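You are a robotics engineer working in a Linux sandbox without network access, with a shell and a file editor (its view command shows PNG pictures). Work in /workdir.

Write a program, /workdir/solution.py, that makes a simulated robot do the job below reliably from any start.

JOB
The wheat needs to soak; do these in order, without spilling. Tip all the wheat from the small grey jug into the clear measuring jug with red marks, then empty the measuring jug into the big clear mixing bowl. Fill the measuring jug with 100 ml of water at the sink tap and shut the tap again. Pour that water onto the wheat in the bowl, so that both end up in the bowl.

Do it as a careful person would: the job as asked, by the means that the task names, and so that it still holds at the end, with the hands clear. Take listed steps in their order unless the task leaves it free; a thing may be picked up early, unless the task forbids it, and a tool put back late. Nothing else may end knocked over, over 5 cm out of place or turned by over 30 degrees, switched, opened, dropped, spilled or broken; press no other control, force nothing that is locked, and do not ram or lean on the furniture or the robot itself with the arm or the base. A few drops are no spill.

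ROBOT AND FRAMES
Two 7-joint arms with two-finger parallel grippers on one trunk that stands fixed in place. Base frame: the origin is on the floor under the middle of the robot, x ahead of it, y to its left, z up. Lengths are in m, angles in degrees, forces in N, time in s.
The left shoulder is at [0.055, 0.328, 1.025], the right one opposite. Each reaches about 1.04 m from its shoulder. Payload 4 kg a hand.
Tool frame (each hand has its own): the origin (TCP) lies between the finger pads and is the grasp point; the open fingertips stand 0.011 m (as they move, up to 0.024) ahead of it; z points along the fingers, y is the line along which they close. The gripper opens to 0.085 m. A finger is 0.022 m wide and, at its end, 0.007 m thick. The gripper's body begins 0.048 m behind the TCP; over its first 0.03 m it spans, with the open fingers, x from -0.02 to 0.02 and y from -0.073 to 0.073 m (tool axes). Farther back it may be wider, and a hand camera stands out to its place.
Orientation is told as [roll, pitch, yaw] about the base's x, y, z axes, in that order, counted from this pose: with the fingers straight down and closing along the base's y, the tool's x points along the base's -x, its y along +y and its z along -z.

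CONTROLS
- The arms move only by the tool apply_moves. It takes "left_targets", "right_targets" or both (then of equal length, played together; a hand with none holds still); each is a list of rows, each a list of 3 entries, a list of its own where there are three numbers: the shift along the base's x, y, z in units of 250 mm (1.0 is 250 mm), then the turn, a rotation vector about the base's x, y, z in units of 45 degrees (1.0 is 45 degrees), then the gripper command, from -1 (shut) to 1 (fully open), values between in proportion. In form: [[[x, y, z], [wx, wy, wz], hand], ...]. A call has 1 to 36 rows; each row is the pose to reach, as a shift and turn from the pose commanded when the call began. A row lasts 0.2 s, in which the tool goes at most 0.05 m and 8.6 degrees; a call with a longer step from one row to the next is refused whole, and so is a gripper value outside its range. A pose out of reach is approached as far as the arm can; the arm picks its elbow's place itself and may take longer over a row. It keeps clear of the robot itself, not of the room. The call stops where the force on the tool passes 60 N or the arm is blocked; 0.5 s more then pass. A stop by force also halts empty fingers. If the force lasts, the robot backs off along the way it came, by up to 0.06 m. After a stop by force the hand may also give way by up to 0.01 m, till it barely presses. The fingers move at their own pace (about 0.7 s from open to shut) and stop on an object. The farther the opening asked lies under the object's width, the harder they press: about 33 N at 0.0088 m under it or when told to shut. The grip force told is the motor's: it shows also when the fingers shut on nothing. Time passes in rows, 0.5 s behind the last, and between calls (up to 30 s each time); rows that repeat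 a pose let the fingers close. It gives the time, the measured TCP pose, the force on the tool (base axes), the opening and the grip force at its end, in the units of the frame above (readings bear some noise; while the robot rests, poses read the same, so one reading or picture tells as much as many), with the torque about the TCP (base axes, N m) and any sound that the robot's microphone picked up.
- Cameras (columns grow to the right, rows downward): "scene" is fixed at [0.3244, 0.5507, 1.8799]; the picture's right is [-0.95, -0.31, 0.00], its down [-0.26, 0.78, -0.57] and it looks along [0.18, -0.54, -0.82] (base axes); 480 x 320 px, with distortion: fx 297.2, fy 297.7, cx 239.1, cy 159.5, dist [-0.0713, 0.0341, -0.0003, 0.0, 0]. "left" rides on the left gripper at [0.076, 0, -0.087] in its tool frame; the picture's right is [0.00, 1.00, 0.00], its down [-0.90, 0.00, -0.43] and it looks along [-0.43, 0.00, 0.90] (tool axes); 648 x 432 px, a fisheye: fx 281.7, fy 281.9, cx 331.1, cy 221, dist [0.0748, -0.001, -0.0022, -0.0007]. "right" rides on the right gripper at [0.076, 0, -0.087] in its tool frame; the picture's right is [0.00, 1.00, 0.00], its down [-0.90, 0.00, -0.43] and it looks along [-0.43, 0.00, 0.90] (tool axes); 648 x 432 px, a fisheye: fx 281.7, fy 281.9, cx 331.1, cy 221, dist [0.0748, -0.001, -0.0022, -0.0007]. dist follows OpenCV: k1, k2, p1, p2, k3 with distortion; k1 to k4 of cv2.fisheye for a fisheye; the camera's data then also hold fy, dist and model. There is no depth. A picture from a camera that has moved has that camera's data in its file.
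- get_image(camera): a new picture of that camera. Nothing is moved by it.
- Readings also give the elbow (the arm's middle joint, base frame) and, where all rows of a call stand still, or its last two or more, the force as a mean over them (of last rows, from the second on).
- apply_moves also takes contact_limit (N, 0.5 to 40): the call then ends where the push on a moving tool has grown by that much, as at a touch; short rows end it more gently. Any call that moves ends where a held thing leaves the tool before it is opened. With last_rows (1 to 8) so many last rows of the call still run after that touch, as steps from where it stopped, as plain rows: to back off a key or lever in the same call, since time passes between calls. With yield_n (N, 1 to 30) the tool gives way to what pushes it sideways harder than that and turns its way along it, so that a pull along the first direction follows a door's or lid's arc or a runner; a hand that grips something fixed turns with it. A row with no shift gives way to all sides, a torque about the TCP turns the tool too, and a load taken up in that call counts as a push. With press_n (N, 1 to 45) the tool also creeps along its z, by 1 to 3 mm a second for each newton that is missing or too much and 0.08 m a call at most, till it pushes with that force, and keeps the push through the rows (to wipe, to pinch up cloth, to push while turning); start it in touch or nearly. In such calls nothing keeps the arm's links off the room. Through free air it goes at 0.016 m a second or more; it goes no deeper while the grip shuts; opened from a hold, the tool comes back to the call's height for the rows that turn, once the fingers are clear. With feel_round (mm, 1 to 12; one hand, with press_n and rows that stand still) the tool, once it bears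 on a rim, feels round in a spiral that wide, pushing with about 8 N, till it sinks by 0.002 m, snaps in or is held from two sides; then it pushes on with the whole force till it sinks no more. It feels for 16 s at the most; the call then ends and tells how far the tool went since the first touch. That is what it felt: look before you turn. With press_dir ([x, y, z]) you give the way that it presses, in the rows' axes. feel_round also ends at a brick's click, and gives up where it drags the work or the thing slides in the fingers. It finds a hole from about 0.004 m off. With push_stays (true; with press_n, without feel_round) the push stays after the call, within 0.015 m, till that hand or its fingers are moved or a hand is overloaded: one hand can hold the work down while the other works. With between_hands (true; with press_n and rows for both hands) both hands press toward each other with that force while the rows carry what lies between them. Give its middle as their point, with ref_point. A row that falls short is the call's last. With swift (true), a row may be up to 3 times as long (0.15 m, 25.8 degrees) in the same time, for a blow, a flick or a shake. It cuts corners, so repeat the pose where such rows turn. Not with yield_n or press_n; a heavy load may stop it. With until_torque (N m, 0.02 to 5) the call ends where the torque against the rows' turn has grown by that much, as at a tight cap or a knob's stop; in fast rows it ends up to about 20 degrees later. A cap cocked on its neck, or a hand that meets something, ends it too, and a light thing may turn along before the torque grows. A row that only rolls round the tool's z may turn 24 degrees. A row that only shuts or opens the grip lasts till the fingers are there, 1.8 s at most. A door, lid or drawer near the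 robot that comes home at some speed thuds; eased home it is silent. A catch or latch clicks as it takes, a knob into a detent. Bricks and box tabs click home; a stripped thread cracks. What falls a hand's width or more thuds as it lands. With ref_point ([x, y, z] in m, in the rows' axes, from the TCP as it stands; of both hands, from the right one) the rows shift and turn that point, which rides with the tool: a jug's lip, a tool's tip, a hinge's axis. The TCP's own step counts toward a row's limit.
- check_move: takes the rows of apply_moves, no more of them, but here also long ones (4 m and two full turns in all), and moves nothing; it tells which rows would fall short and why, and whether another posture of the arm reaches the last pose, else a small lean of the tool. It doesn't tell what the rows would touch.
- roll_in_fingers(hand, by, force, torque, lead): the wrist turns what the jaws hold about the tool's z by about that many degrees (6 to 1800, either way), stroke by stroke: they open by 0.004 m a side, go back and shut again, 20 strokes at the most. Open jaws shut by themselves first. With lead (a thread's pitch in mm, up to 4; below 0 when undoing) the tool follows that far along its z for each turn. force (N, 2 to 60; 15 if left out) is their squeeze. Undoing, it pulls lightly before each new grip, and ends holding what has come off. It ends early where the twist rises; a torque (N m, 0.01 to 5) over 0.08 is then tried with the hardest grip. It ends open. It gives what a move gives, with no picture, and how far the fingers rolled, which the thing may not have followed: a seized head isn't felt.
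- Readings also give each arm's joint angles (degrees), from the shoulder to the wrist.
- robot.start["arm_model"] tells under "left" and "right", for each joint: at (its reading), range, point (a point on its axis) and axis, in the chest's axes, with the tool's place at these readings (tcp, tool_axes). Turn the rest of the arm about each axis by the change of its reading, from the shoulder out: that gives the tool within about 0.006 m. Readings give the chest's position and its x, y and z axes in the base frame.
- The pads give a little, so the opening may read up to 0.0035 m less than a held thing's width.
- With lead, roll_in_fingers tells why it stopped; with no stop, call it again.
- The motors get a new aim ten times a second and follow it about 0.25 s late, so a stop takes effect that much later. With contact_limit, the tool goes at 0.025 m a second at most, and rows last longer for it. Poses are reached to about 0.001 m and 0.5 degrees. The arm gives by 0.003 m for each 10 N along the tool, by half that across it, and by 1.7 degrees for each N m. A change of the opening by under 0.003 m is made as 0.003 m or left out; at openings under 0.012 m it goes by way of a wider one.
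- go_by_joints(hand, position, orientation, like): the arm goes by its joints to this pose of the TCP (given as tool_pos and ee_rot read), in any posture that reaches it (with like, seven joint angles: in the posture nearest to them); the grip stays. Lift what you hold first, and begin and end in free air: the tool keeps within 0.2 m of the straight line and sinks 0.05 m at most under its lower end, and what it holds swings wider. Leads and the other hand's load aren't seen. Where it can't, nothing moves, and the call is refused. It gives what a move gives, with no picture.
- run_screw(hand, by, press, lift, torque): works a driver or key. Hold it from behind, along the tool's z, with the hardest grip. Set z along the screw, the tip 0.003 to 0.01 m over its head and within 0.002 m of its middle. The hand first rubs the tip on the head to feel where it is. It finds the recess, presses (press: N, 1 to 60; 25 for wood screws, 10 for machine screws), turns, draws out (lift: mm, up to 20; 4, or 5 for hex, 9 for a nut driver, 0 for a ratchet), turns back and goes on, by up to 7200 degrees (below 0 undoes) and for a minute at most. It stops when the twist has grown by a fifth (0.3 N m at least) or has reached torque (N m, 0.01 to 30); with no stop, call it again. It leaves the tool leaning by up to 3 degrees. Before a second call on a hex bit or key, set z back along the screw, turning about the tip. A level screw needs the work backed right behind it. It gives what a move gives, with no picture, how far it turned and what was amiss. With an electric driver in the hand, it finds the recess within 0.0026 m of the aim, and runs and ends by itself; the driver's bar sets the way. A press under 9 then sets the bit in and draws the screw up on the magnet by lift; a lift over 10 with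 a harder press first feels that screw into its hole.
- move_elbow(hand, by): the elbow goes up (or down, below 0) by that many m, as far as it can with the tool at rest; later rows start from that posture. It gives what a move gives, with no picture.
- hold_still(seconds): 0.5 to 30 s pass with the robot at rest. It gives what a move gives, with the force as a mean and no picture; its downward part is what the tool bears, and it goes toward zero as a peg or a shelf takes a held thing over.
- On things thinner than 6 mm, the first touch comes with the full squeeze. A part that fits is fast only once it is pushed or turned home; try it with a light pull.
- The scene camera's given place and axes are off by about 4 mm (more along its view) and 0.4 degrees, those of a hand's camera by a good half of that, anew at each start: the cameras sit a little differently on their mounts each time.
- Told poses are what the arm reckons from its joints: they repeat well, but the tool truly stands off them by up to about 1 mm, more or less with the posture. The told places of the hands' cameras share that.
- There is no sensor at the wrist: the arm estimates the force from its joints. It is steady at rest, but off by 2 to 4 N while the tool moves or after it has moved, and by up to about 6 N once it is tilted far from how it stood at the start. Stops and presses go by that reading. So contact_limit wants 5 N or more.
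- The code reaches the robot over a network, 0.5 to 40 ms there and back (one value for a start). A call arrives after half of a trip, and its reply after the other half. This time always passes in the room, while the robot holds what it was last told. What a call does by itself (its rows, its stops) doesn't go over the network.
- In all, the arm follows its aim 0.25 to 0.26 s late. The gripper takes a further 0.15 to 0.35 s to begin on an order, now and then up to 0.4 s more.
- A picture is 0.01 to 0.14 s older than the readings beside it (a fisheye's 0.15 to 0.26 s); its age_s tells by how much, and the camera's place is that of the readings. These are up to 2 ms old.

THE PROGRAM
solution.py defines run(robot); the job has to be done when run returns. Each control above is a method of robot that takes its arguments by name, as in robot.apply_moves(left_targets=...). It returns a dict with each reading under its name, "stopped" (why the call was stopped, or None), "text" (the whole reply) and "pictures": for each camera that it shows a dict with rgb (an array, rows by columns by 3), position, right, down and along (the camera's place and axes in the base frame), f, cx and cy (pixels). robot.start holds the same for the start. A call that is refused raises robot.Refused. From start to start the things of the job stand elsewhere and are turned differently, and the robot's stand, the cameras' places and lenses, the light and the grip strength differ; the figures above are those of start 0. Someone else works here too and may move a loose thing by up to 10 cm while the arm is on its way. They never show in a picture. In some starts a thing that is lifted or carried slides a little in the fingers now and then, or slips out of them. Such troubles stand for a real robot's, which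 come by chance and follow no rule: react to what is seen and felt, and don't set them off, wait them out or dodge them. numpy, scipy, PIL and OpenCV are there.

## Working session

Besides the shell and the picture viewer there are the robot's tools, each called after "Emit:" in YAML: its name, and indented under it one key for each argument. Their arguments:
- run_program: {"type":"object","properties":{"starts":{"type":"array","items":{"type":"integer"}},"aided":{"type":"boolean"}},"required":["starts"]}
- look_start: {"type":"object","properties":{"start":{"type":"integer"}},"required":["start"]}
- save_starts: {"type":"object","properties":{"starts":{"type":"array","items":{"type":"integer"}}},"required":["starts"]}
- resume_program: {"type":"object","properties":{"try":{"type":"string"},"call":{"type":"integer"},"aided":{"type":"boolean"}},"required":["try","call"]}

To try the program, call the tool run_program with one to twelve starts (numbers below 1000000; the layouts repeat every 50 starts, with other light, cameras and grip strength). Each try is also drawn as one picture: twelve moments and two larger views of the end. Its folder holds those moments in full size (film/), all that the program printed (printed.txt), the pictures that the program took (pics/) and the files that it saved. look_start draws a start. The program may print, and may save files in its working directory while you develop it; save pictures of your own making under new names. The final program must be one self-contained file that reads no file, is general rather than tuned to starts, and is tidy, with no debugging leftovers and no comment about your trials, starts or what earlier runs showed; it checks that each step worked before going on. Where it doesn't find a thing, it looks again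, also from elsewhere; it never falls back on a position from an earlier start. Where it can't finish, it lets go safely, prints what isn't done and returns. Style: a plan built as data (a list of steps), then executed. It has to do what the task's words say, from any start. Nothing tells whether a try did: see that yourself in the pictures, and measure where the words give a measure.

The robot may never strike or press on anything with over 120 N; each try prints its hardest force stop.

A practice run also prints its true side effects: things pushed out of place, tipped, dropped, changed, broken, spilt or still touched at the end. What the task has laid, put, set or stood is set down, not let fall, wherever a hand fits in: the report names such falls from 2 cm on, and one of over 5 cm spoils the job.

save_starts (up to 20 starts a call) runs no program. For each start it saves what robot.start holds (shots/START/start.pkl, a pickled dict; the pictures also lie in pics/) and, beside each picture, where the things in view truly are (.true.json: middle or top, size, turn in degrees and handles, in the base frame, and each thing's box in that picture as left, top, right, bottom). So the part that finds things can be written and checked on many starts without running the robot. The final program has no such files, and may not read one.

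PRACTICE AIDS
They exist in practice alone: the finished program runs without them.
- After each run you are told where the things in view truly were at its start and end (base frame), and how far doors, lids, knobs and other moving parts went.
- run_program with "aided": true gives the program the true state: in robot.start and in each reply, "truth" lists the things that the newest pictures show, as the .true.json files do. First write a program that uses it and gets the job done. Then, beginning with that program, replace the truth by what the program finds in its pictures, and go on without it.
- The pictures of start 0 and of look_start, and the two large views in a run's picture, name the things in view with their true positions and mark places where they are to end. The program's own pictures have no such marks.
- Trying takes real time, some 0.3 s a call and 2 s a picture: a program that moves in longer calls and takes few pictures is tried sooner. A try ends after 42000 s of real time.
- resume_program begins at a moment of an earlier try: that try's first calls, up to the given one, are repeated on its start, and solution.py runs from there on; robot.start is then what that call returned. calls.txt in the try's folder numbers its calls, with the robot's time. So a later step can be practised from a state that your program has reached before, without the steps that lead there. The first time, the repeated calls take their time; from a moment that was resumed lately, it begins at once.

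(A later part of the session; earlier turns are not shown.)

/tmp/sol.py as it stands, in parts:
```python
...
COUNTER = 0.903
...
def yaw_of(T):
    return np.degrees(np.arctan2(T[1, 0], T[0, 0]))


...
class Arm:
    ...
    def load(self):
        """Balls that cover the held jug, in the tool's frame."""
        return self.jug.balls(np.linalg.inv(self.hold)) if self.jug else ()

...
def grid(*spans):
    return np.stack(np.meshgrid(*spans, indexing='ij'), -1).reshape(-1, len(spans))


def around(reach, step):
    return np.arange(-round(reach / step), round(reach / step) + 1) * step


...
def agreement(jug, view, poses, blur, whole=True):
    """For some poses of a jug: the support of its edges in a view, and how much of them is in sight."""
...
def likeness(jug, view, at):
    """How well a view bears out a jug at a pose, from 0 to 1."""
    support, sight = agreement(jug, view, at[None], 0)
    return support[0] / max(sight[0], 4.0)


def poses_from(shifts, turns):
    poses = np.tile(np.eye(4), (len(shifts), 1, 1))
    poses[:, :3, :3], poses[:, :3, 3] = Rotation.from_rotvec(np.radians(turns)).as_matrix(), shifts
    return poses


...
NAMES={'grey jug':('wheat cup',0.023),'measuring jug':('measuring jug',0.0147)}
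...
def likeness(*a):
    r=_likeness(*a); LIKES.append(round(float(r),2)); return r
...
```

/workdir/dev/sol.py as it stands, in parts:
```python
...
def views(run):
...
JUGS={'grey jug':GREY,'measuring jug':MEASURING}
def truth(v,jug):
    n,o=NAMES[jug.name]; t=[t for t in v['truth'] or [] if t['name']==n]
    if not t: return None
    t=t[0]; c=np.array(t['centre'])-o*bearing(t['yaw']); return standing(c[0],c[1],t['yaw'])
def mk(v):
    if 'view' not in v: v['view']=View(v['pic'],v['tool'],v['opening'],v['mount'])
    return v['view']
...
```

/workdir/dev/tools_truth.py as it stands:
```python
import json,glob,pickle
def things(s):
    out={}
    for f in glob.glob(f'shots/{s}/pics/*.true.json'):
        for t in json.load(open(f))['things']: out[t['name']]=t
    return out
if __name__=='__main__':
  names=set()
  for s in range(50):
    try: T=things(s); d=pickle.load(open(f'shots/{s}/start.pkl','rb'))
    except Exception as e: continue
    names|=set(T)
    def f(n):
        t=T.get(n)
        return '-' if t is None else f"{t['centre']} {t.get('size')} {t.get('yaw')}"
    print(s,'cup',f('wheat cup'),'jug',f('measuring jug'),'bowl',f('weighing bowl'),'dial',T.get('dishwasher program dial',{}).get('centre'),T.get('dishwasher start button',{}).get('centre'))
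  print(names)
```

```bash
cd /workdir/dev; cat harness.py; echo ------; echo -----; cat exp.sh; cat exp_cal.py
```

```text
# ======================= dev harness =======================
import pickle,traceback,sys,time
class Spy:
    def __init__(s,r): s.r=r; s.start=r.start; s.Refused=r.Refused; s.log=[]; s.last=dict(r.start); s.n=0; s.truth=r.start.get('truth')
    def __getattr__(s,name):
        f=getattr(s.r,name)
        def call(**kw):
            t0=time.time(); s.busy=(s.n+1,name,len(kw.get('left_targets') or kw.get('right_targets') or []),t0); before=s.last['t']
            out=f(**kw); s.n+=1
            with open('wall.txt','a') as w: w.write('%s n=%d %s rows=%d t=%.1f dt=%.1f wall=%.0f\n'%(time.strftime('%H:%M:%S'),s.n,name,s.busy[2],before,out.get('t',before)-before,time.time()-t0))
            if name=='get_image': s.truth=out.get('truth')
            else:
                keep={k:v for k,v in out.items() if k not in('pictures','truth','text')}
                s.log.append((s.n,name,kw,None,keep)); s.last.update(keep)
                extra=[l for l in out['text'].split('\n') if not l.startswith(('t:','left_','right_','chest','left joints','right joints'))]
                if extra: print(f'  [{s.n} t={out["t"]}]',' | '.join(extra)[:300])
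            return out
        return call
SPY=None; VIEWS=[]; FITS=[]
_View=View
class View(_View):
    def __init__(s,picture,tool=None,opening=None,mount=(0,0,0)):
        super().__init__(picture,tool,opening,mount)
        if tool is None: return
        s.index=len(VIEWS); s.truth=SPY.truth
        who=[f.f_code.co_name for f,_ in traceback.walk_stack(None)][:5]
        ok,j=cv2.imencode('.png',picture['rgb'])
        VIEWS.append(dict(pic={k:v for k,v in picture.items() if k!='rgb'},png=j,tool=tool,opening=opening,mount=mount,truth=SPY.truth,who=who,n=SPY.n,t=SPY.last['t'],tag='scale' if 'look_into_bowl' in who else ''))
NAMES={'grey jug':('wheat cup',0.023),'measuring jug':('measuring jug',0.0147)}
def _true(views,name):
    t=[t for v in views for t in v.truth or [] if t['name']==name]
    return t[-1] if t else None
def true_pose(jug,views):
    n,o=NAMES[jug.name]; t=_true(views,n)
    if t is None: return None
    c=np.array(t['centre'])-o*bearing(t['yaw']); return standing(c[0],c[1],t['yaw'])
def _err(A,B): return None if A is None or B is None else '%.0fmm/%.0fd'%(gap(A,B)[0]*1000,gap(A,B)[1])
LIKES=[]
_likeness=likeness
def likeness(*a):
    r=_likeness(*a); LIKES.append(round(float(r),2)); return r
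def _wrap(name,report):
    f=globals()[name]
    def g(*a):
        LIKES.clear(); r=f(*a); vs=[v for x in a for v in (x if isinstance(x,list) else [x]) if isinstance(v,View)]
        FITS.append((name,[v.index for v in vs],[x.name if isinstance(x,Jug) else x for x in a if not isinstance(x,(list,View))],r,list(LIKES)))
        print('   ',name,[v.index for v in vs],'t',SPY.last['t'],'NONE' if r is None else '',report(r,vs,*a),LIKES or ''); return r
    globals()[name]=g
def _xy(r,vs,off):
    t=_true(vs,'weighing bowl'); return None if r is None else (r if t is None else ((r+off-np.array(t['centre'][:2]))*1000).round())
_wrap('find_corner',lambda r,vs,*a:_xy(r,vs,BOWL_PLACE))
_wrap('find_bowl',lambda r,vs,*a:_xy(r,vs,(0,0)))
_wrap('find_jug',lambda r,vs,j,*a:f'{j.name} err {_err(r,true_pose(j,vs))}')
_wrap('confirm_jug',lambda r,vs,j,v,near:f'{j.name} err {_err(r,true_pose(j,vs))} prior {_err(near,true_pose(j,vs) if SPY.truth else r)}')
_wrap('find_hold',lambda r,vs,j,*a:f'{j.name} off {_err(r,j.hook)}')
_brown=brownness
def brownness(*a):
    r=_brown(*a); FITS.append(('brown',[a[0].index],a[1:],r,[])); print('    brown',a[0].index,np.percentile(r,[10,50,90]).round(2),'>.35:',round(np.mean(r>0.35),2)); return r
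def _traced(cls,name):
    f=getattr(cls,name)
    def g(self,*a,**k):
        try: return f(self,*a,**k)
        finally:
            arm=self if cls is Arm else a[0]
            print(f'   {name} {arm.side} n={SPY.n} t={SPY.last["t"]} q={arm.read("joint angles").round().astype(int).tolist()} w={arm.width} z={arm.at[2,3]:.4f} F={arm.read("ft_force").tolist()}')
    setattr(cls,name,g)
for c,n in ((Arm,'begin'),(Cook,'grip'),(Cook,'lower'),(Cook,'run_tap'),(Cook,'shut_tap')): _traced(c,n)
_read=Gauge.read
def read(self,count=1):
    for _ in range(count):
        _read(self)
        if len(self.times) in (2,) and SPY.truth is not None and SPY.last['right_gripper_width']<0.02:
            t=SPY.r.get_image(camera='right').get('truth'); SPY.n+=1; a=[x.get('now') for x in t if x['name']=='kitchen tap']; print('    lever',SPY.last['t'],a); FITS.append(('lever',[],SPY.last['t'],a,[]))
    if len(self.times)>3: print('    flow',len(self.times),round(self.flow,2),'z',SPY.last['right_tool_pos'][2])
Gauge.read=read
def dump():
    pickle.dump((None,SPY.log),open('log.pkl','wb')); pickle.dump((VIEWS,FITS),open('views.pkl','wb'))
_carry_out=Cook.carry_out
def carry_out(self,step):
    try: return _carry_out(self,step)
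    finally: dump()
Cook.carry_out=carry_out
_run=run
def run(robot):
    global SPY
    np.set_printoptions(precision=3,suppress=True,linewidth=200)
    SPY=Spy(robot); SPY.busy=None
    import threading
    def beat():
        while True:
            time.sleep(15)
            if SPY.busy: open('beat.txt','w').write('%s %s waited %.0f\n'%(time.strftime('%H:%M:%S'),SPY.busy[:3],time.time()-SPY.busy[3]))
    threading.Thread(target=beat,daemon=True).start()
    try: _run(SPY)
    except Exception: print(traceback.format_exc())
    finally:
        dump(); print('\n'*3000)
------
-----
#!/bin/sh
# exp.sh body.py : parts + body (defines run) + harness
cd /workdir; cat dev/p[1-9]_*.py $1 dev/harness.py > /tmp/sol.py; python -m py_compile /tmp/sol.py && cp /tmp/sol.py solution.py

import os
START=int(os.getcwd().split('start')[-1]) if 'start' in os.getcwd() else int(os.environ.get('START',4))
FILLS={4:[(3.5,15),None,(3.5,4),(7,6)],1:[(7,6),(7,1),(3.5,15)],28:[(5,10),(12,3),(5,3)]}
class Cal(Cook):
    def run_tap(self,arm,pinch):
        degrees,count=self.fill
        Gauge(self.left).read(2); self.left.look()
        self.turn_lever(arm,pinch,degrees)
        Gauge(self.left).read(count)
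        self.turn_lever(arm,pinch,-2)
        Gauge(self.left).read(2); self.left.look(); self.right.look()
    def fill_up(self,fill):
        self.fill=fill; self.draw_water()
    def see(self):
        self.left.look(); self.look_into_bowl()
def short_pour(self,jug,most):
    arm=self.arms[jug.hand]
    self.lift(arm,self.mouth(jug)[0][2]+0.03)
    for _ in range(3):
        aimed_at=self.mouth(jug)[0]
        path=self.carry(arm,self.pours(jug,most),(-jug.lip,0,jug.height))
        if jug is MEASURING: self.see_bowl()
        if np.linalg.norm(self.mouth(jug)[0]-aimed_at)<0.015: break
    steep=round(60/most*len(path))
    try:
        arm.follow(*path[:steep])
        poses=resample([arm.aim,*path[steep:]],0.03,2.5)
        for part in np.array_split(poses,-(-len(poses)//7)): arm.play(part)
        arm.play([path[-1]]*3)
        back=resample([arm.aim,*path[::-1]],0.03,7)
        for part in np.array_split(back,-(-len(back)//7)): arm.play(part)
    finally:
        if arm.jug: arm.retrace(path)
_job=run
def run(robot):
    if START not in FILLS:
        if START!=12: PLAN[6]=Step(PLAN[6].what,short_pour,(MEASURING,125),(MEASURING,),Cook.water_is_in_bowl)
        return _job(robot)
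    cook=Cal(robot); plan=PLAN[:3]
    for fill in FILLS[START]:
        if fill: plan.append(Step(f'fill {fill}',Cal.fill_up,(fill,),(MEASURING,)))
        plan.append(Step('pour',Cook.pour,(MEASURING,125 if fill else 145),(MEASURING,),Cal.see))
    for step in plan+[CLEAR_UP]:
        if not cook.carry_out(step): return
        print('done:',step.what)
```

```bash
cd /workdir/dev; cat sol.py; echo -----; cat holds.py; echo -----; cat flows.py; echo -----; cat evalc.py; echo ----; cat data.py; ls ../runs | tail -30
```

```text
import sys,glob,pickle; sys.path.insert(0,'/workdir/dev')
src=''.join(open(f).read() for f in sorted(glob.glob('/workdir/dev/p[1-9]_*.py')))
exec(compile(src,'sol','exec'))
from data import views as _views,mont
def views(run):
    V,F=_views(run)
    T=[v for v in V if v['tool'] is not None]
    m={'left':find_mount(T[0]['pic'],T[0]['tool']),'right':find_mount(T[1]['pic'],T[1]['tool'])}
    L={e[0]:e[4] for e in pickle.load(open(glob.glob(f'/workdir/runs/{run}')[0]+'/log.pkl','rb'))[1]}
    for i,v in enumerate(V):
        if v['tool'] is None: v['side']='scene'; v['mount']=None; continue
        k=[n for n in L if n<=v['n']]
        v['side']=('left' if np.linalg.norm(np.array(L[max(k)]['left_tool_pos'])-v['tool'][:3,3])<1e-3 else 'right') if k else ('left' if v['tool'][1,3]>0 else 'right')
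        if not np.any(v.get('mount',0)): v['mount']=m[v['side']]
    return V,F
NAMES={'grey jug':('wheat cup',0.023),'measuring jug':('measuring jug',0.0147)}
JUGS={'grey jug':GREY,'measuring jug':MEASURING}
def truth(v,jug):
    n,o=NAMES[jug.name]; t=[t for t in v['truth'] or [] if t['name']==n]
    if not t: return None
    t=t[0]; c=np.array(t['centre'])-o*bearing(t['yaw']); return standing(c[0],c[1],t['yaw'])
def mk(v):
    if 'view' not in v: v['view']=View(v['pic'],v['tool'],v['opening'],v['mount'])
    return v['view']
def draw(view,jug=None,T=None,crop=None,gain=1.8,mask=True):
    im=np.clip(view.rgb[:,:,::-1]*gain,0,255).astype(np.uint8).copy()
    if mask: im[view.free==0]=im[view.free==0]//2+np.array([40,0,0],np.uint8)
    if jug is None: return im
    P,t,w=outline(jug,place(np.linalg.inv(T),view.eye)[None]); P=place(T,P[0])[w[0]>0]; uv=view.project(P)
    if crop:
        lo,hi=uv.min(0),uv.max(0); c=(lo+hi)/2; s=crop/(1.2*(hi-lo).max())
        M=np.array([[s,0,crop/2-s*c[0]],[0,s,crop/2-s*c[1]]]); im=cv2.warpAffine(im,M,(crop,crop),flags=cv2.INTER_CUBIC); uv=uv*s+M[:,2]
    for p in uv: cv2.circle(im,np.round(p).astype(int).tolist(),1,(0,255,0),-1)
    return im
-----
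import sys; sys.path.insert(0,'/workdir/dev')
from sol import *
def true_hold(v,j):
    n,o=NAMES[j.name]; t=[t for t in v['truth'] or [] if t['name']==n]
    if not t: return None
    t=t[0]; c=np.array(t['centre']); nom=v['tool']@np.linalg.inv(j.hook); cn=place(nom,(o,0,j.height/2))
    return (nom[:3,:3].T@(c-cn)*1000).round().astype(int).tolist(), round(wrap(t['yaw']-yaw_of(nom))), t['tilt'], round(np.degrees(np.arccos(min(1,nom[2,2]))))
if __name__=='__main__':
  for r in sys.argv[2:]:
    V,F=_views(r) if 0 else pickle.load(open(f'/workdir/runs/{r}/views.pkl','rb')); s=r[4:]
    for f in F:
        if f[0]=='find_hold' and f[2][0][0]==sys.argv[1]:
            j=JUGS[f[2][0]]; v=V[f[1][0]]; h=true_hold(v,j)
            if h is None: continue
            e='NONE' if f[3] is None else '%.0f'%(1000*np.linalg.norm(place(v['tool']@np.linalg.inv(f[3]),(NAMES[j.name][1],0,j.height/2))-[t for t in v['truth'] if t['name']==NAMES[j.name][0]][0]['centre']))
            s+=f" | {f[1][0]}: {h[0]} y{h[1]} t{h[2]}/{h[3]} e{e}".replace(', ',',')
    print(s)
-----
import pickle,sys,numpy as np
def fills(run):
    _,L=pickle.load(open(f'/workdir/runs/{run}/log.pkl','rb')); out=[]; cur=None
    for i,(n,name,kw,_,r) in enumerate(L):
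        at_tap=r['right_tool_pos'][1]>0.05 and r['right_gripper_width']<0.013 and r['right_tool_pos'][2]<1.09
        if at_tap:
            if cur is None: cur=[]; out.append(cur)
            cur.append((name,len(kw.get('right_targets',[])),r))
        else: cur=None
    return out
if __name__=='__main__':
  for run in sys.argv[1:]:
    lev=[f[2:4] for f in pickle.load(open(f'/workdir/runs/{run}/views.pkl','rb'))[1] if f[0]=='lever']
    for c in fills(run):
        t0=c[0][2]['t']; F0=np.array(c[0][2].get('left_mean force',c[0][2]['left_ft_force'])); z0=c[0][2]['right_tool_pos'][2]
        print('==',run,t0,z0,'lever',[(round(t-t0,1),a[0]) for t,a in lev if t0<=t<=c[-1][2]['t']])
        s=""; Fp=np.zeros(3)
        for name,rows,r in c[1:]:
            F=np.array(r.get('left_mean force',r['left_ft_force']))-F0
            s+=(f"\n  [{rows}r {r['t']-t0:.1f} dz{(r['right_tool_pos'][2]-z0)*1000:.1f}]" if rows else f" {r['t']-t0:.1f}:{-F[2]/0.00981:.0f}"+(f"({F[0]:.1f},{F[1]:.1f})" if np.hypot(*(F-Fp)[:2])>0.08 else ''))
            Fp=F
        print(s[1:] if s[0]=='\n' else s)
-----
import sys; sys.path.insert(0,'/workdir/dev')
import sol
from sol import *
def e(T,T0): return '-' if T0 is None else '%.0f/%.0f'%(gap(T,T0)[0]*1000,gap(T,T0)[1])
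for r in sys.argv[2:]:
    V,F=views(r); done=0; out=r
    for f in F:
        if f[0]==sys.argv[1]=='confirm_jug':
            v=V[f[1][0]]; W=mk(v); j=JUGS[f[2][0]]; near=f[2][1]; T0=truth(v,j)
            T=fit_standing(j,[W],*(near[:2,3:]+around(0.024,0.004)),yaw_of(near)+around(15,3))
            out+=f" | {j.name[0]}{'U' if 'unhook' in v['who'] else ''} {e(T,T0)} {likeness(j,W,T):.2f}"
        elif f[0]==sys.argv[1]=='find_jug':
            W=[mk(V[i]) for i in f[1]]; j=JUGS[f[2][0]]; c=f[2][1]; T0=([truth(V[i],j) for i in f[1] if truth(V[i],j) is not None] or [None])[-1]
            T=fit_standing(j,W,c[0]+np.arange(-0.10,0.24,0.006),c[1]+np.arange(-0.56,0.14,0.006)); out+=f' | {j.name[0]} {e(T,T0)} {[round(float(likeness(j,w,T)),2) for w in W]}'
        else: continue
        done+=1
        if r=='019_start1' and done>2: break
        for v in V: v.pop('view',None)
    print(out,flush=True)
----
import sys,glob,pickle,numpy as np,cv2
sys.path.insert(0,'/workdir/dev')
from mont import mont
def views(run):
    d=glob.glob(f'/workdir/runs/{run}')[0]; V,F=pickle.load(open(d+'/views.pkl','rb'))
    for v in V: v['pic']['rgb']=cv2.imdecode(v['png'],1); v['run']=d.split('/')[-1]
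    return V,F
if __name__=='__main__':
    V,F=views(sys.argv[1])
    if len(sys.argv)==2:
        print(' '.join(f"{i}:{[w for w in v['who'] if w not in('look','<listcomp>','g','__init__')][0]}" for i,v in enumerate(V)))
    else:
        ims=[]
        for i in sys.argv[4:]:
            im=V[int(i)]['pic']['rgb'][:,:,::-1].copy(); cv2.putText(im,i,(4,22),0,0.8,(0,255,255),2); ims.append(im)
        mont(ims,int(sys.argv[2]),scale=float(sys.argv[3]))
015_start6
016_start0
016_start1
016_start30
016_start6
017_start19
018_start0
018_start12
018_start28
018_start30
018_start4
018_start6
019_start0
019_start1
019_start12
019_start28
019_start30
019_start4
020_start102
020_start103
020_start105
020_start107
020_start108
020_start109
020_start110
020_start111
020_start113
020_start114
020_start115
020_start116
```

```bash
cd /workdir/dev; cat fake.py; echo ----; cat scale.py; echo; grep . ../runs/020_start115/printed.txt | cut -c1-170 | head -90
```

```text
"""kinematics-only stand-in robot, for testing the planning offline: fake.py [-v] [-m] [-s] N..  (-m: a mover, -s: slides; seeds by N)"""
import sys,pickle,io,contextlib,glob,time
sys.path.insert(0,'/workdir/dev')
from tools_truth import things
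src=''.join(open(f).read() for f in sorted(glob.glob('/workdir/dev/p[1-9]_*.py')))
import os; src+=open(os.environ['BODY']).read() if 'BODY' in os.environ else ''
G={'__name__':'__main__'}; exec(compile(src,'sol','exec'),G); globals().update({k:v for k,v in G.items() if not k.startswith('__')})
class Fake:
    class Refused(Exception): pass
    def __init__(s,n,mover=False,slides=False):
        s.rng=np.random.default_rng(n); n%=50; s.notes=[]
        s.start=pickle.load(open(f'/workdir/shots/{n}/start.pkl','rb')); s.T=things(n); s.t=0
        s.C={k:Chain(s.start['arm_model'][k],np.array(s.start['chest position'])) for k in ('left','right')}
        s.q={k:np.radians(s.start[k+'_joint angles']) for k in s.C}; s.aim={k:s.fk(k) for k in s.C}; s.w={k:0.085 for k in s.C}
        s.P={}
        for j,(nm,o) in {GREY:('wheat cup',0.023),MEASURING:('measuring jug',0.0147)}.items():
            t=s.T[nm]; c=np.array(t['centre'])-o*bearing(t['yaw']); s.P[j]=standing(c[0],c[1],t['yaw'])
        s.bowl=np.array(s.T['weighing bowl']['centre'][:2]); s.held={}; s.water=0; s.flow=0; s.swung=0; s.pinched=False
        s.move_at=s.rng.choice([1,3,4,6,7,9]) if mover else -1; s.confirms=0; s.slides=slides
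    def fk(s,k): return s.C[k].forward(s.q[k][None])[0][0]
    def confirm(s,j,v,near):
        s.confirms+=1
        if s.confirms==s.move_at and j not in [h[0] for h in s.held.values()]:
            c=s.bowl-BOWL_PLACE; o=[k for k in s.P if k is not j][0]
            for _ in range(200):
                T=shifted(s.P[j],s.rng.uniform(0.06,0.1)*bearing(s.rng.uniform(0,360))); b=j.balls(shifted(T,0.015*Z)); x,y=T[:2,3]-c
                if x>-0.088+j.wall[0][0] and -0.46<y<0.0 and (Obstacles(c,[(*s.bowl,BOWL_RADIUS,COUNTER,BOWL_RIM)],o.balls(s.P[o])).distance(b[:,:3])-b[:,3]).min()>0.008:
                    s.P[j]=T; s.notes.append(f'moved {j.name} at {s.confirms} to {x:.3f},{y:.3f},{yaw_of(T):.0f}'); break
        T=standing(*s.P[j][:2,3],yaw_of(s.P[j])); return T if gap(T,near)[0]<0.025 else None
    def hold(s,j,v,tool):
        k=j.hand
        if s.slides and s.P[j][2,3]>0.95 and s.rng.random()<0.3 and not getattr(s,'slid'+k,0):
            setattr(s,'slid'+k,1); a=s.rng.choice([-1,1])*s.rng.uniform(10,21); d=s.rng.uniform(-0.012,0.012,3)*(1,0,0.6)
            s.held[k]=(j,pose(d,spin(Y,a))@s.held[k][1]); s.notes.append(f'slid {j.name} {a:.0f} t={s.t:.0f}')
        return np.linalg.inv(s.held[k][1])
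    def reply(s,stopped=None):
        o=dict(stopped=stopped,t=s.t,text='')
        for k in s.C:
            T=s.fk(k); o[k+'_tool_pos']=T[:3,3]; o[k+'_ee_rot']=Rotation.from_matrix(T[:3,:3]@FINGERS_DOWN).as_euler('xyz',True)
            o[k+'_joint angles']=np.degrees(s.q[k]); o[k+'_gripper_width']=s.w[k]; o[k+'_mean force']=o[k+'_ft_force']=[0,0,-s.water*0.00981]
            if k in s.held: s.P[s.held[k][0]]=T@s.held[k][1]
        return o
    def apply_moves(s,**kw):
        k='left' if 'left_targets' in kw else 'right'; A=s.aim[k]; prev=A; assert 1<=len(kw[k+'_targets'])<=36; stopped=None
        for p,w,g in kw[k+'_targets']:
            T=pose(A[:3,3]+np.array(p)*0.25,Rotation.from_rotvec(np.array(w)*np.pi/4).as_matrix()@A[:3,:3]); d,a=gap(prev,T); assert d<=0.05 and a<=8.6,(d,a); prev=T
            s.q[k]=s.C[k].solve(s.q[k][None],T,6)[0][0]; s.t+=0.2; s.water+=0.2*s.flow
            if k=='right' and s.pinched: s.flow=max(0,1560*(T[2,3]-1.0555))
            if 'contact_limit' in kw and k in s.held and (T@s.held[k][1])[2,3]<COUNTER: stopped='touch'; break
        s.aim[k]=s.fk(k) if stopped else T; s.t+=0.5; s.water+=0.5*s.flow
        if g>-0.99:
            s.w[k]=(g+1)/2*0.085; s.pinched&=k=='left'
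            if k in s.held: j=s.held.pop(k)[0]; s.P[j]=standing(*s.P[j][:2,3],yaw_of(s.P[j]))
        elif k=='right' and T[2,3]>1.045 and k not in s.held: s.pinched=True; s.w[k]=0.0087
        elif k not in s.held:
            j=min([j for j in s.P if j not in [h[0] for h in s.held.values()]],key=lambda j:np.linalg.norm(s.P[j][:2,3]-T[:2,3])); s.held[k]=(j,np.linalg.inv(T)@s.P[j]); s.w[k]=0.071 if s.w[k]>0.08 else 0.01
        return s.reply(stopped)
    def go_by_joints(s,hand,position,orientation,like):
        s.swung+=np.abs(np.radians(like)-s.q[hand]).max(); s.q[hand]=np.radians(like); s.aim[hand]=s.fk(hand); s.t+=2.8; return s.reply()
    def hold_still(s,seconds): s.t+=seconds+0.5; s.water+=(seconds+0.5)*s.flow; return s.reply()
    def get_image(s,camera): return dict(pictures={camera:None})
def trial(n,verbose=False,mover=False,slides=False):
    f=Fake(n,mover,slides); looks=[]
    def brown(v,m,r):
        if r<0.03: return np.zeros(5)
        looks.append(1); return np.full(5,0.2*len(looks))
    G.update(View=lambda *a,**k:None,find_mount=lambda *a:np.zeros(3),find_corner=lambda *a:f.bowl-BOWL_PLACE,find_bowl=lambda *a:f.bowl,find_jug=lambda j,v,c:f.P[j],confirm_jug=f.confirm,find_hold=f.hold,brownness=brown)
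    log=[]; old=Arm.begin; oldshift=Cook.shift; shifts=[]
    def begin(self,*a,**k):
        who=' '.join(sys._getframe(i).f_code.co_name for i in (1,2,3))
        try: r=old(self,*a,**k)
        except NoWay: log.append(f'{self.side[0]} {who} NOWAY'); raise
        log.append(f'{self.side[0]} {who} {r} {np.degrees(self.joints).round().astype(int).tolist()}'); return r
    def shift(self,jug,goal):
        log.append(f'shift {jug.name} {(self.stands[jug][:2,3]-self.corner).round(3)} {yaw_of(self.stands[jug]):.0f} -> {(goal[:2,3]-self.corner).round(3)} {yaw_of(goal):.0f}'); oldshift(self,jug,goal); shifts.append(1)
    Arm.begin=begin; Cook.shift=shift; out=io.StringIO(); t0=time.time()
    try:
        with contextlib.redirect_stdout(out): G['run'](f)
        bad=[l for l in out.getvalue().splitlines() if not l.startswith('done')]; res=bad or 'ok'
    except Exception as e:
        import traceback; res=f'FAIL {traceback.format_exc()} after {out.getvalue().splitlines()[-1:]} {log[-1:]}'
    Arm.begin=old; Cook.shift=oldshift
    print(n,res,'t',round(f.t),'shifts',len(shifts),'noway',sum('NOWAY' in l for l in log),'swing',round(f.swung,1),'water',round(f.water),'cpu',round(time.time()-t0),*f.notes,flush=True)
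    if verbose: print('\n'.join(log))
if __name__=='__main__':
    a=sys.argv[1:]
    for n in a:
        if n[0]!='-': trial(int(n),'-v' in a,'-m' in a,'-s' in a)
----
import sys; sys.path.insert(0,'/workdir/dev')
from data import *; from cam import View,plane
ims=[]
for run in sorted(glob.glob(f'/workdir/runs/{sys.argv[1]}')):
    try: V,F=views(run.split('/')[-1])
    except Exception: continue
    S=[v for v in V if 'scale' in v.get('tag','')] or V[-1:]
    b=[t for v in V for t in (v['truth'] or []) if t['name']=='weighing bowl']
    c=np.array(b[0]['centre'][:2]) if b else np.array([f for f in F if f[0]=='bowl'][0][2])
    for v in S:
        im=plane(View(v['pic']),[c[0]-0.09,c[1]-0.01,0.926],[0.14,-0.99,0],[0.99,0.14,0],(-0.045,0.035),(-0.03,0.01),res=0.0005,grid=0.7,gain=1.2)
        cv2.putText(im,run.split('_')[-1],(2,12),0,0.45,(0,255,255),1); ims.append(im)
mont(ims,8)

    find_corner [0, 1] t 0.0  [-2. -1.] 
   begin right n=5 t=15.2 q=[-9, -27, -1, 97, 1, 70, -3] w=0.0851 z=1.2698 F=[-0.1, 1.2, -0.6]
   begin left n=8 t=24.6 q=[-5, -22, -30, 92, -1, 70, -16] w=0.0851 z=1.2698 F=[2.1, 1.3, 0.4]
    find_corner [2, 3] t 24.6  [ 1. -4.] 
done: find the sink
    find_bowl [2, 3] t 24.6  [-2. -3.] 
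    brown 3 [-0.09 -0.08 -0.06] >.35: 0.0
    find_jug [2, 3] t 24.6  measuring jug err 3mm/1d [0.75, 0.48]
    find_jug [2, 3] t 24.6  grey jug err 1mm/1d [0.66, 0.9]
done: find the bowl and the jugs
   begin right n=12 t=33.7 q=[18, 5, -10, 93, 4, 80, 35] w=0.04 z=1.0927 F=[1.5, -1.3, 3.4]
    confirm_jug [4] t 35.0  measuring jug err 3mm/0d prior 3mm/1d [0.66]
    confirm_jug [5] t 37.0  measuring jug err 2mm/2d prior 3mm/0d [0.67]
   grip right n=19 t=43.5 q=[23, 7, -4, 102, 4, 69, 36] w=0.0048 z=1.0326 F=[-2.6, 0.9, 3.5]
  [22 t=50.1] stopped in row 9 (right hand): the force on the tool changed by as much as was asked; the commanded pose now lies on the row's line, as far along as the too
   lower right n=22 t=50.1 q=[24, 11, 2, 96, 4, 72, -4] w=0.0048 z=1.0324 F=[-0.5, 0.4, 3.6]
    confirm_jug [6] t 54.2  measuring jug err 0mm/0d prior 0mm/1d [0.67]
   begin right n=29 t=67.3 q=[-12, 5, 11, 93, -1, 82, 137] w=0.0851 z=1.0932 F=[1.0, 1.6, 2.8]
    confirm_jug [7] t 68.7  grey jug err 3mm/1d prior 1mm/1d [0.9]
    confirm_jug [8] t 71.5  grey jug err 1mm/0d prior 3mm/1d [0.86]
   grip right n=36 t=78.6 q=[-19, 12, 4, 113, -1, 55, 136] w=0.072 z=0.9484 F=[-0.5, 0.0, 2.3]
  [39 t=89.0] stopped in row 9 (right hand): the force on the tool changed by as much as was asked; the commanded pose now lies on the row's line, as far along as the too
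   lower right n=39 t=89.0 q=[4, 15, 24, 109, -7, 57, -21] w=0.072 z=0.9487 F=[0.3, 2.6, -0.2]
    confirm_jug [9] t 93.9  grey jug err 2mm/2d prior 1mm/1d [0.89]
done: stand the jugs ready
   begin right n=43 t=97.1 q=[-1, -27, 2, 97, 6, 70, -7] w=0.0851 z=1.2699 F=[0.6, 0.2, -0.3]
   begin left n=46 t=106.3 q=[38, 18, -11, 125, 3, -34, 1] w=0.0281 z=1.0836 F=[-1.2, 2.1, 0.7]
    confirm_jug [10] t 107.7  measuring jug err 0mm/0d prior 0mm/0d [0.87]
    confirm_jug [11] t 110.2  measuring jug err 2mm/2d prior 0mm/0d [0.74]
   grip left n=53 t=116.9 q=[40, 36, -9, 116, 6, -43, 2] w=0.0099 z=0.9998 F=[-5.0, 1.6, 0.4]
    find_hold [12] t 116.9  measuring jug off 4mm/1d [0.59]
   begin right n=58 t=134.0 q=[-70, 43, 2, 103, 119, -98, -29] w=0.0281 z=1.0198 F=[-2.9, 2.3, -1.6]
    confirm_jug [13] t 135.3  grey jug err 1mm/1d prior 2mm/2d [0.81]
    confirm_jug [14] t 138.0  grey jug err 3mm/2d prior 1mm/1d [0.71]
   grip right n=65 t=144.7 q=[-63, 50, -1, 109, 112, -86, -19] w=0.0156 z=0.9460 F=[-4.6, 1.9, 0.4]
    find_hold [15] t 144.7  grey jug off 2mm/2d [0.7]
   begin right n=69 t=154.4 q=[-28, 40, 1, 86, 110, -101, -51] w=0.0156 z=1.1124 F=[-3.4, 0.9, -0.5]
    find_hold [16] t 154.4  grey jug off 6mm/2d [0.6]
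   begin right n=71 t=158.6 q=[-32, 38, -4, 87, 112, -98, -50] w=0.0156 z=1.1177 F=[-2.7, 3.1, -2.8]
    find_hold [17] t 158.6  grey jug off 6mm/3d [0.6]
   begin right n=86 t=189.0 q=[-62, 28, 1, 108, 110, -95, -42] w=0.0156 z=1.1167 F=[-1.4, 0.4, -2.0]
    find_hold [18] t 189.0  grey jug off 2mm/2d [0.72]
  [89 t=197.0] stopped in row 14 (right hand): the force on the tool changed by as much as was asked; the commanded pose now lies on the row's line, as far along as the t
   lower right n=89 t=197.0 q=[-62, 49, 1, 113, 110, -86, -17] w=0.0156 z=0.9453 F=[-2.6, 1.3, 0.4]
    confirm_jug [19] t 202.8 NONE grey jug err None prior 23mm/29d [0.39]
    find_hold [19] t 202.8 NONE grey jug off None [0.32]
  [98 t=219.2] heard: thud
   begin right n=98 t=219.2 q=[-1, -27, 2, 97, 6, 70, -8] w=0.0276 z=1.2702 F=[0.1, -0.8, 0.4]
    find_jug [20] t 219.2 NONE grey jug err None [0.44]
   begin right n=100 t=222.3 q=[6, -20, -12, 97, 2, 63, -9] w=0.0276 z=1.2502 F=[-0.5, -0.1, -0.4]
    find_jug [20, 21] t 222.3 NONE grey jug err None [0.36, 0.34]
   begin right n=102 t=227.0 q=[4, -20, 26, 96, 0, 63, 14] w=0.0276 z=1.2504 F=[-1.7, 0.6, 0.5]
    find_jug [20, 21, 22] t 227.0 NONE grey jug err None [0.3, 0.21, 0.3]
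   begin right n=104 t=230.6 q=[6, -34, 1, 109, -3, 66, 5] w=0.0276 z=1.2196 F=[-0.5, 0.9, -0.2]
    find_jug [20, 21, 22, 23] t 230.6 NONE grey jug err None [0.29, 0.06, 0.02, 0.17]
trouble (tip the wheat into the measuring jug): the grey jug is not to be seen in its place on the counter
    confirm_jug [24] t 239.2  measuring jug err 2mm/2d prior 1mm/2d [0.72]
   begin right n=111 t=243.1 q=[-5, -27, 1, 97, 3, 70, -4] w=0.0276 z=1.2696 F=[0.7, 2.5, 0.0]
   begin left n=113 t=249.9 q=[12, -19, -23, 92, 10, 70, -27] w=0.0281 z=1.2701 F=[0.4, 0.7, -0.9]
    find_jug [25, 26] t 249.9 NONE grey jug err None [0.24, 0.32]
   begin right n=116 t=253.7 q=[2, -20, -14, 97, -1, 63, -7] w=0.0276 z=1.2500 F=[-0.4, 1.4, 0.5]
    find_jug [25, 26, 27] t 253.7 NONE grey jug err None [0.26, 0.26, 0.36]
   begin right n=118 t=258.9 q=[0, -19, 24, 96, -3, 63, 17] w=0.0276 z=1.2498 F=[-0.8, 1.4, 2.2]
    find_jug [25, 26, 27, 28] t 258.9 NONE grey jug err None [0.25, 0.28, 0.35, 0.09]
   begin right n=120 t=263.5 q=[4, -34, 1, 109, -4, 66, 7] w=0.0276 z=1.2201 F=[0.2, -0.8, 0.5]
    find_jug [25, 26, 27, 28, 29] t 263.5 NONE grey jug err None [0.26, 0.25, 0.36, 0.09, 0.2]
trouble (tip the wheat into the measuring jug): the grey jug is not to be seen in its place on the counter
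   begin right n=122 t=268.0 q=[-7, -27, 0, 97, 2, 70, -3] w=0.0276 z=1.2701 F=[-0.7, 1.3, -1.1]
    find_jug [30, 31] t 268.0 NONE grey jug err None [0.25, 0.34]
   begin right n=125 t=271.0 q=[0, -20, -15, 97, -2, 63, -5] w=0.0276 z=1.2505 F=[-2.4, 0.0, -0.1]
    find_jug [30, 31, 32] t 271.0 NONE grey jug err None [0.27, 0.23, 0.35]
   begin right n=127 t=275.5 q=[-3, -19, 23, 96, -4, 63, 18] w=0.0276 z=1.2495 F=[-0.9, 2.6, -0.7]
    find_jug [30, 31, 32, 33] t 275.5 NONE grey jug err None [0.3, 0.15, 0.33, 0.07]
   begin right n=129 t=280.3 q=[2, -34, 0, 109, -6, 66, 9] w=0.0276 z=1.2198 F=[-2.1, -0.8, 0.9]
    find_jug [30, 31, 32, 33, 34] t 280.3 NONE grey jug err None [0.25, 0.26, 0.34, 0.07, 0.18]
trouble (tip the wheat into the measuring jug): the grey jug is not to be seen in its place on the counter
   begin right n=131 t=284.8 q=[-1, -27, 8, 97, -3, 71, 10] w=0.0276 z=1.2701 F=[-3.1, 1.8, -0.5]
    find_jug [35, 36] t 284.8 NONE grey jug err None [0.21, 0.43]
   begin right n=134 t=288.1 q=[-1, -20, -16, 97, -2, 63, -6] w=0.0276 z=1.2500 F=[-0.8, -0.7, 1.1]
    find_jug [35, 36, 37] t 288.1 NONE grey jug err None [0.26, 0.3, 0.35]
   begin right n=136 t=293.1 q=[-4, -19, 22, 96, -5, 63, 18] w=0.0276 z=1.2494 F=[-0.3, 3.0, 0.8]
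    find_jug [35, 36, 37, 38] t 293.1 NONE grey jug err None [0.14, 0.35, 0.21, 0.32]
   begin right n=138 t=297.2 q=[1, -35, 0, 109, -6, 66, 10] w=0.0276 z=1.2201 F=[-1.1, -0.8, 2.4]
    find_jug [35, 36, 37, 38, 39] t 297.2 NONE grey jug err None [0.17, 0.42, 0.26, 0.25, 0.19]
trouble (put the jugs down and take the hands away): the grey jug is not to be seen in its place on the counter
   begin right n=140 t=301.6 q=[-2, -27, 8, 97, -3, 70, 10] w=0.0276 z=1.2697 F=[0.1, 2.2, -1.8]
    find_jug [40, 41] t 301.6 NONE grey jug err None [0.24, 0.35]
   begin right n=143 t=304.9 q=[0, -21, -15, 97, -2, 63, -6] w=0.0276 z=1.2504 F=[0.2, -0.2, 0.5]
    find_jug [40, 41, 42] t 304.9 NONE grey jug err None [0.26, 0.32, 0.35]
   begin right n=145 t=309.4 q=[-2, -19, 24, 96, -4, 63, 18] w=0.0276 z=1.2499 F=[0.7, 3.9, 0.1]
```

```bash
cd /workdir/dev; cat > zfit.py <<'E'
import sys; sys.path.insert(0,'/workdir/dev')
from sol import *
def fit4(jug,W,near):
    def score(g,blur):
        P=poses_from(g[:,:3],g[:,3:]*Z); s,si=agreement(jug,W,P,blur); return s-0.25*si
    g=np.array([*near[:2,3],COUNTER,yaw_of(near)])
    for blur,sh in ((1,1),(1,1),(1,.5),(0,.5),(0,.25),(0,.125)):
        G=g+grid(*[around(2*s,s) for s in (0.0015,0.0015,0.0015,1.5)])*sh; sc=score(G,blur); g=G[sc.argmax()]
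    return g,likeness(jug,W,poses_from(g[None,:3],g[None,3:]*Z)[0])
name=[n for n in JUGS if n[0]==sys.argv[1]][0]; j=JUGS[name]
for r in sys.argv[2:]:
    V,F=views(r); out=r[4:]
    for f in F:
        if f[0] in('confirm_jug','find_hold') and f[2][0]==name and f[3] is not None:
            v=V[f[1][0]]
            if v['side']!=j.hand or abs(v['tool'][2,2])>0.6: continue
            near=f[3] if f[0]=='confirm_jug' else v['tool']@np.linalg.inv(f[3])
            if abs(near[2,3]-COUNTER)>0.015: continue
            g,l=fit4(j,mk(v),near); v.pop('view')
            out+=f" | {f[1][0]}{'H' if f[0]=='find_hold' else 'U' if 'unhook' in v['who'] else ''} {1000*(g[2]-COUNTER):+.1f} ({l:.2f})"
    print(out,flush=True)
E
export OMP_NUM_THREADS=1; time python zfit.py g $(cd ../runs; ls -d 020_*)
```

```text
start102 | 13 +2.1 (0.84) | 14 -0.6 (0.73) | 15H +1.9 (0.65) | 19U -0.2 (0.71)
start103 | 13 +2.6 (0.85) | 14 -0.2 (0.78) | 15H -0.2 (0.72) | 18U +0.0 (0.75)
start105 | 16 +1.9 (0.86) | 17 -2.1 (0.76) | 18H -0.6 (0.73) | 21U -1.1 (0.71)
start107 | 13 +2.6 (0.80) | 14 +0.8 (0.69) | 15H +2.2 (0.58) | 18U +0.6 (0.68)
start108 | 13 +0.8 (0.86) | 14 -1.9 (0.75) | 15H +1.5 (0.61) | 19U -1.9 (0.73)
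start109 | 19 +1.9 (0.81) | 20 -0.4 (0.67) | 21H +0.2 (0.59) | 26U -0.9 (0.68)
start110 | 16 +3.2 (0.83) | 17 +0.8 (0.69) | 18H +1.1 (0.68) | 21U +1.1 (0.69)
start111 | 13 +2.1 (0.79) | 14 -0.2 (0.69) | 15H +2.8 (0.57)
start113 | 13 +1.7 (0.81) | 14 -0.7 (0.70) | 15H +0.4 (0.50) | 18U -0.7 (0.67)
start114 | 19 +1.7 (0.85) | 20 +0.6 (0.77) | 21H -0.2 (0.70) | 24U +0.6 (0.74)
start115 | 13 +2.4 (0.83) | 14 -1.3 (0.73) | 15H -0.4 (0.70)
start116 | 10 +2.8 (0.86) | 11 +0.2 (0.74) | 12H +0.7 (0.72) | 16U +0.9 (0.74)
real	0m24.445s
user	0m23.048s
sys	0m1.520s
```

```bash
cd /workdir/dev; cat > exits.py <<'E'
import sys; sys.path.insert(0,'/workdir/dev')
from sol import *
name=[n for n in JUGS if n[0]==sys.argv[1]][0]; j=JUGS[name]
def raw(v):
    t=[t for t in v['truth'] or [] if t['name']==NAMES[name][0]]; return t[0] if t else None
for r in sys.argv[2:]:
    V,F=pickle.load(open(f'/workdir/runs/{r}/views.pkl','rb')); out=r[4:]; last=None
    for f in F:
        if f[0] in('confirm_jug','find_hold') and f[2][0]==name:
            v=V[f[1][0]]; T=truth(v,j)
            if abs(v['tool'][2,2])>0.6: continue
            if T is None: out+=f' | {f[1][0]} ?'; continue
            t=raw(v)
            if f[0]=='confirm_jug' and 'unhook' in v['who']:
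                d=np.linalg.inv(f[2][1])@T; out+=f" | U{f[1][0]} d{(d[:2,3]*1000).round().astype(int).tolist()} y{yaw_of(d):.0f} t{t['tilt']}"
            elif f[0]=='confirm_jug': last=T
            elif last is not None and v['tool'][2,3]<1.01:
                d=np.linalg.inv(last)@T; out+=f" | grip{f[1][0]} d{(d[:2,3]*1000).round().astype(int).tolist()} y{yaw_of(d):.0f} t{t['tilt']} z{1000*(t['centre'][2]-COUNTER):.1f}"; last=None
    print(out,flush=True)
E
python exits.py g $(cd ../runs; ls -d 020_* 019_start{0,12,30}); echo; python exits.py m $(cd ../runs; ls -d 020_*)
```

```text
start0 | grip15 d[0, 0] y-1 t1 z39.0 | U19 d[-6, 4] y3 t0
start12 | grip15 d[2, -1] y0 t1 z39.0 | U18 d[-2, 3] y-1 t0
start30 | grip15 d[1, -1] y0 t0 z38.0 | U19 d[0, 2] y7 t0
start102 | grip15 d[2, 0] y1 t3 z40.0 | U19 d[-3, 3] y-2 t0
start103 | grip15 d[3, 0] y1 t0 z38.0 | U18 d[-2, 3] y-1 t0
start105 | grip18 d[2, 1] y0 t0 z38.0 | U21 d[0, -3] y13 t0
start107 | grip15 d[2, 1] y0 t2 z40.0 | U18 d[-2, 2] y-1 t0
start108 | grip15 d[1, 1] y0 t3 z40.0 | U19 d[-1, 4] y-2 t0
start109 | grip21 d[1, 0] y0 t1 z39.0 | U26 d[-3, 2] y-1 t0
start110 | grip18 d[0, 0] y0 t1 z38.0 | U21 d[-1, 3] y-2 t0
start111 | grip15 d[1, 0] y-0 t3 z40.0 | U19 d[11, 32] y-29 t0
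start113 | grip15 d[1, 0] y0 t3 z41.0 | U18 d[0, 4] y-2 t0
start114 | grip21 d[0, 0] y0 t1 z38.0 | U24 d[-3, 0] y1 t0
start115 | grip15 d[3, 1] y0 t0 z38.0 | U19 d[9, -21] y-29 t4
start116 | grip12 d[1, -1] y0 t1 z39.0 | U16 d[1, 4] y-3 t0

start102 | grip12 d[1, -2] y-1 t1 z73.0 | U33 d[-3, -5] y0 t0
start103 | grip12 d[1, 0] y0 t0 z73.0 | U29 d[-9, -3] y-0 t0
start105 | grip15 d[3, 0] y0 t0 z73.0 | U35 d[-15, -13] y-1 t0
start107 | grip12 d[4, 1] y0 t0 z73.0 | U28 d[-5, -1] y-2 t0
start108 | grip12 d[2, -1] y-1 t0 z73.0 | U30 d[0, 10] y-0 t0
start109 | grip18 d[0, -1] y-0 t0 z73.0 | U36 d[2, -3] y1 t0
start110 | grip15 d[1, -1] y0 t0 z73.0 | U28 d[0, 1] y1 t0 | grip31 d[2, -1] y0 t0 z73.0 | U37 d[0, 3] y1 t0
start111 | grip12 d[1, -1] y0 t0 z73.0 | U32 d[-9, -12] y3 t0
start113 | grip12 d[2, 0] y0 t0 z73.0 | U28 d[1, 0] y1 t0
start114 | grip18 d[1, -1] y0 t0 z73.0 | U34 d[2, 2] y1 t0
start115 | grip12 d[1, 0] y-1 t0 z73.0 | U24 d[1, 0] y2 t0
start116 | grip9 d[1, -1] y0 t0 z73.0 | U27 d[2, 0] y3 t0
```

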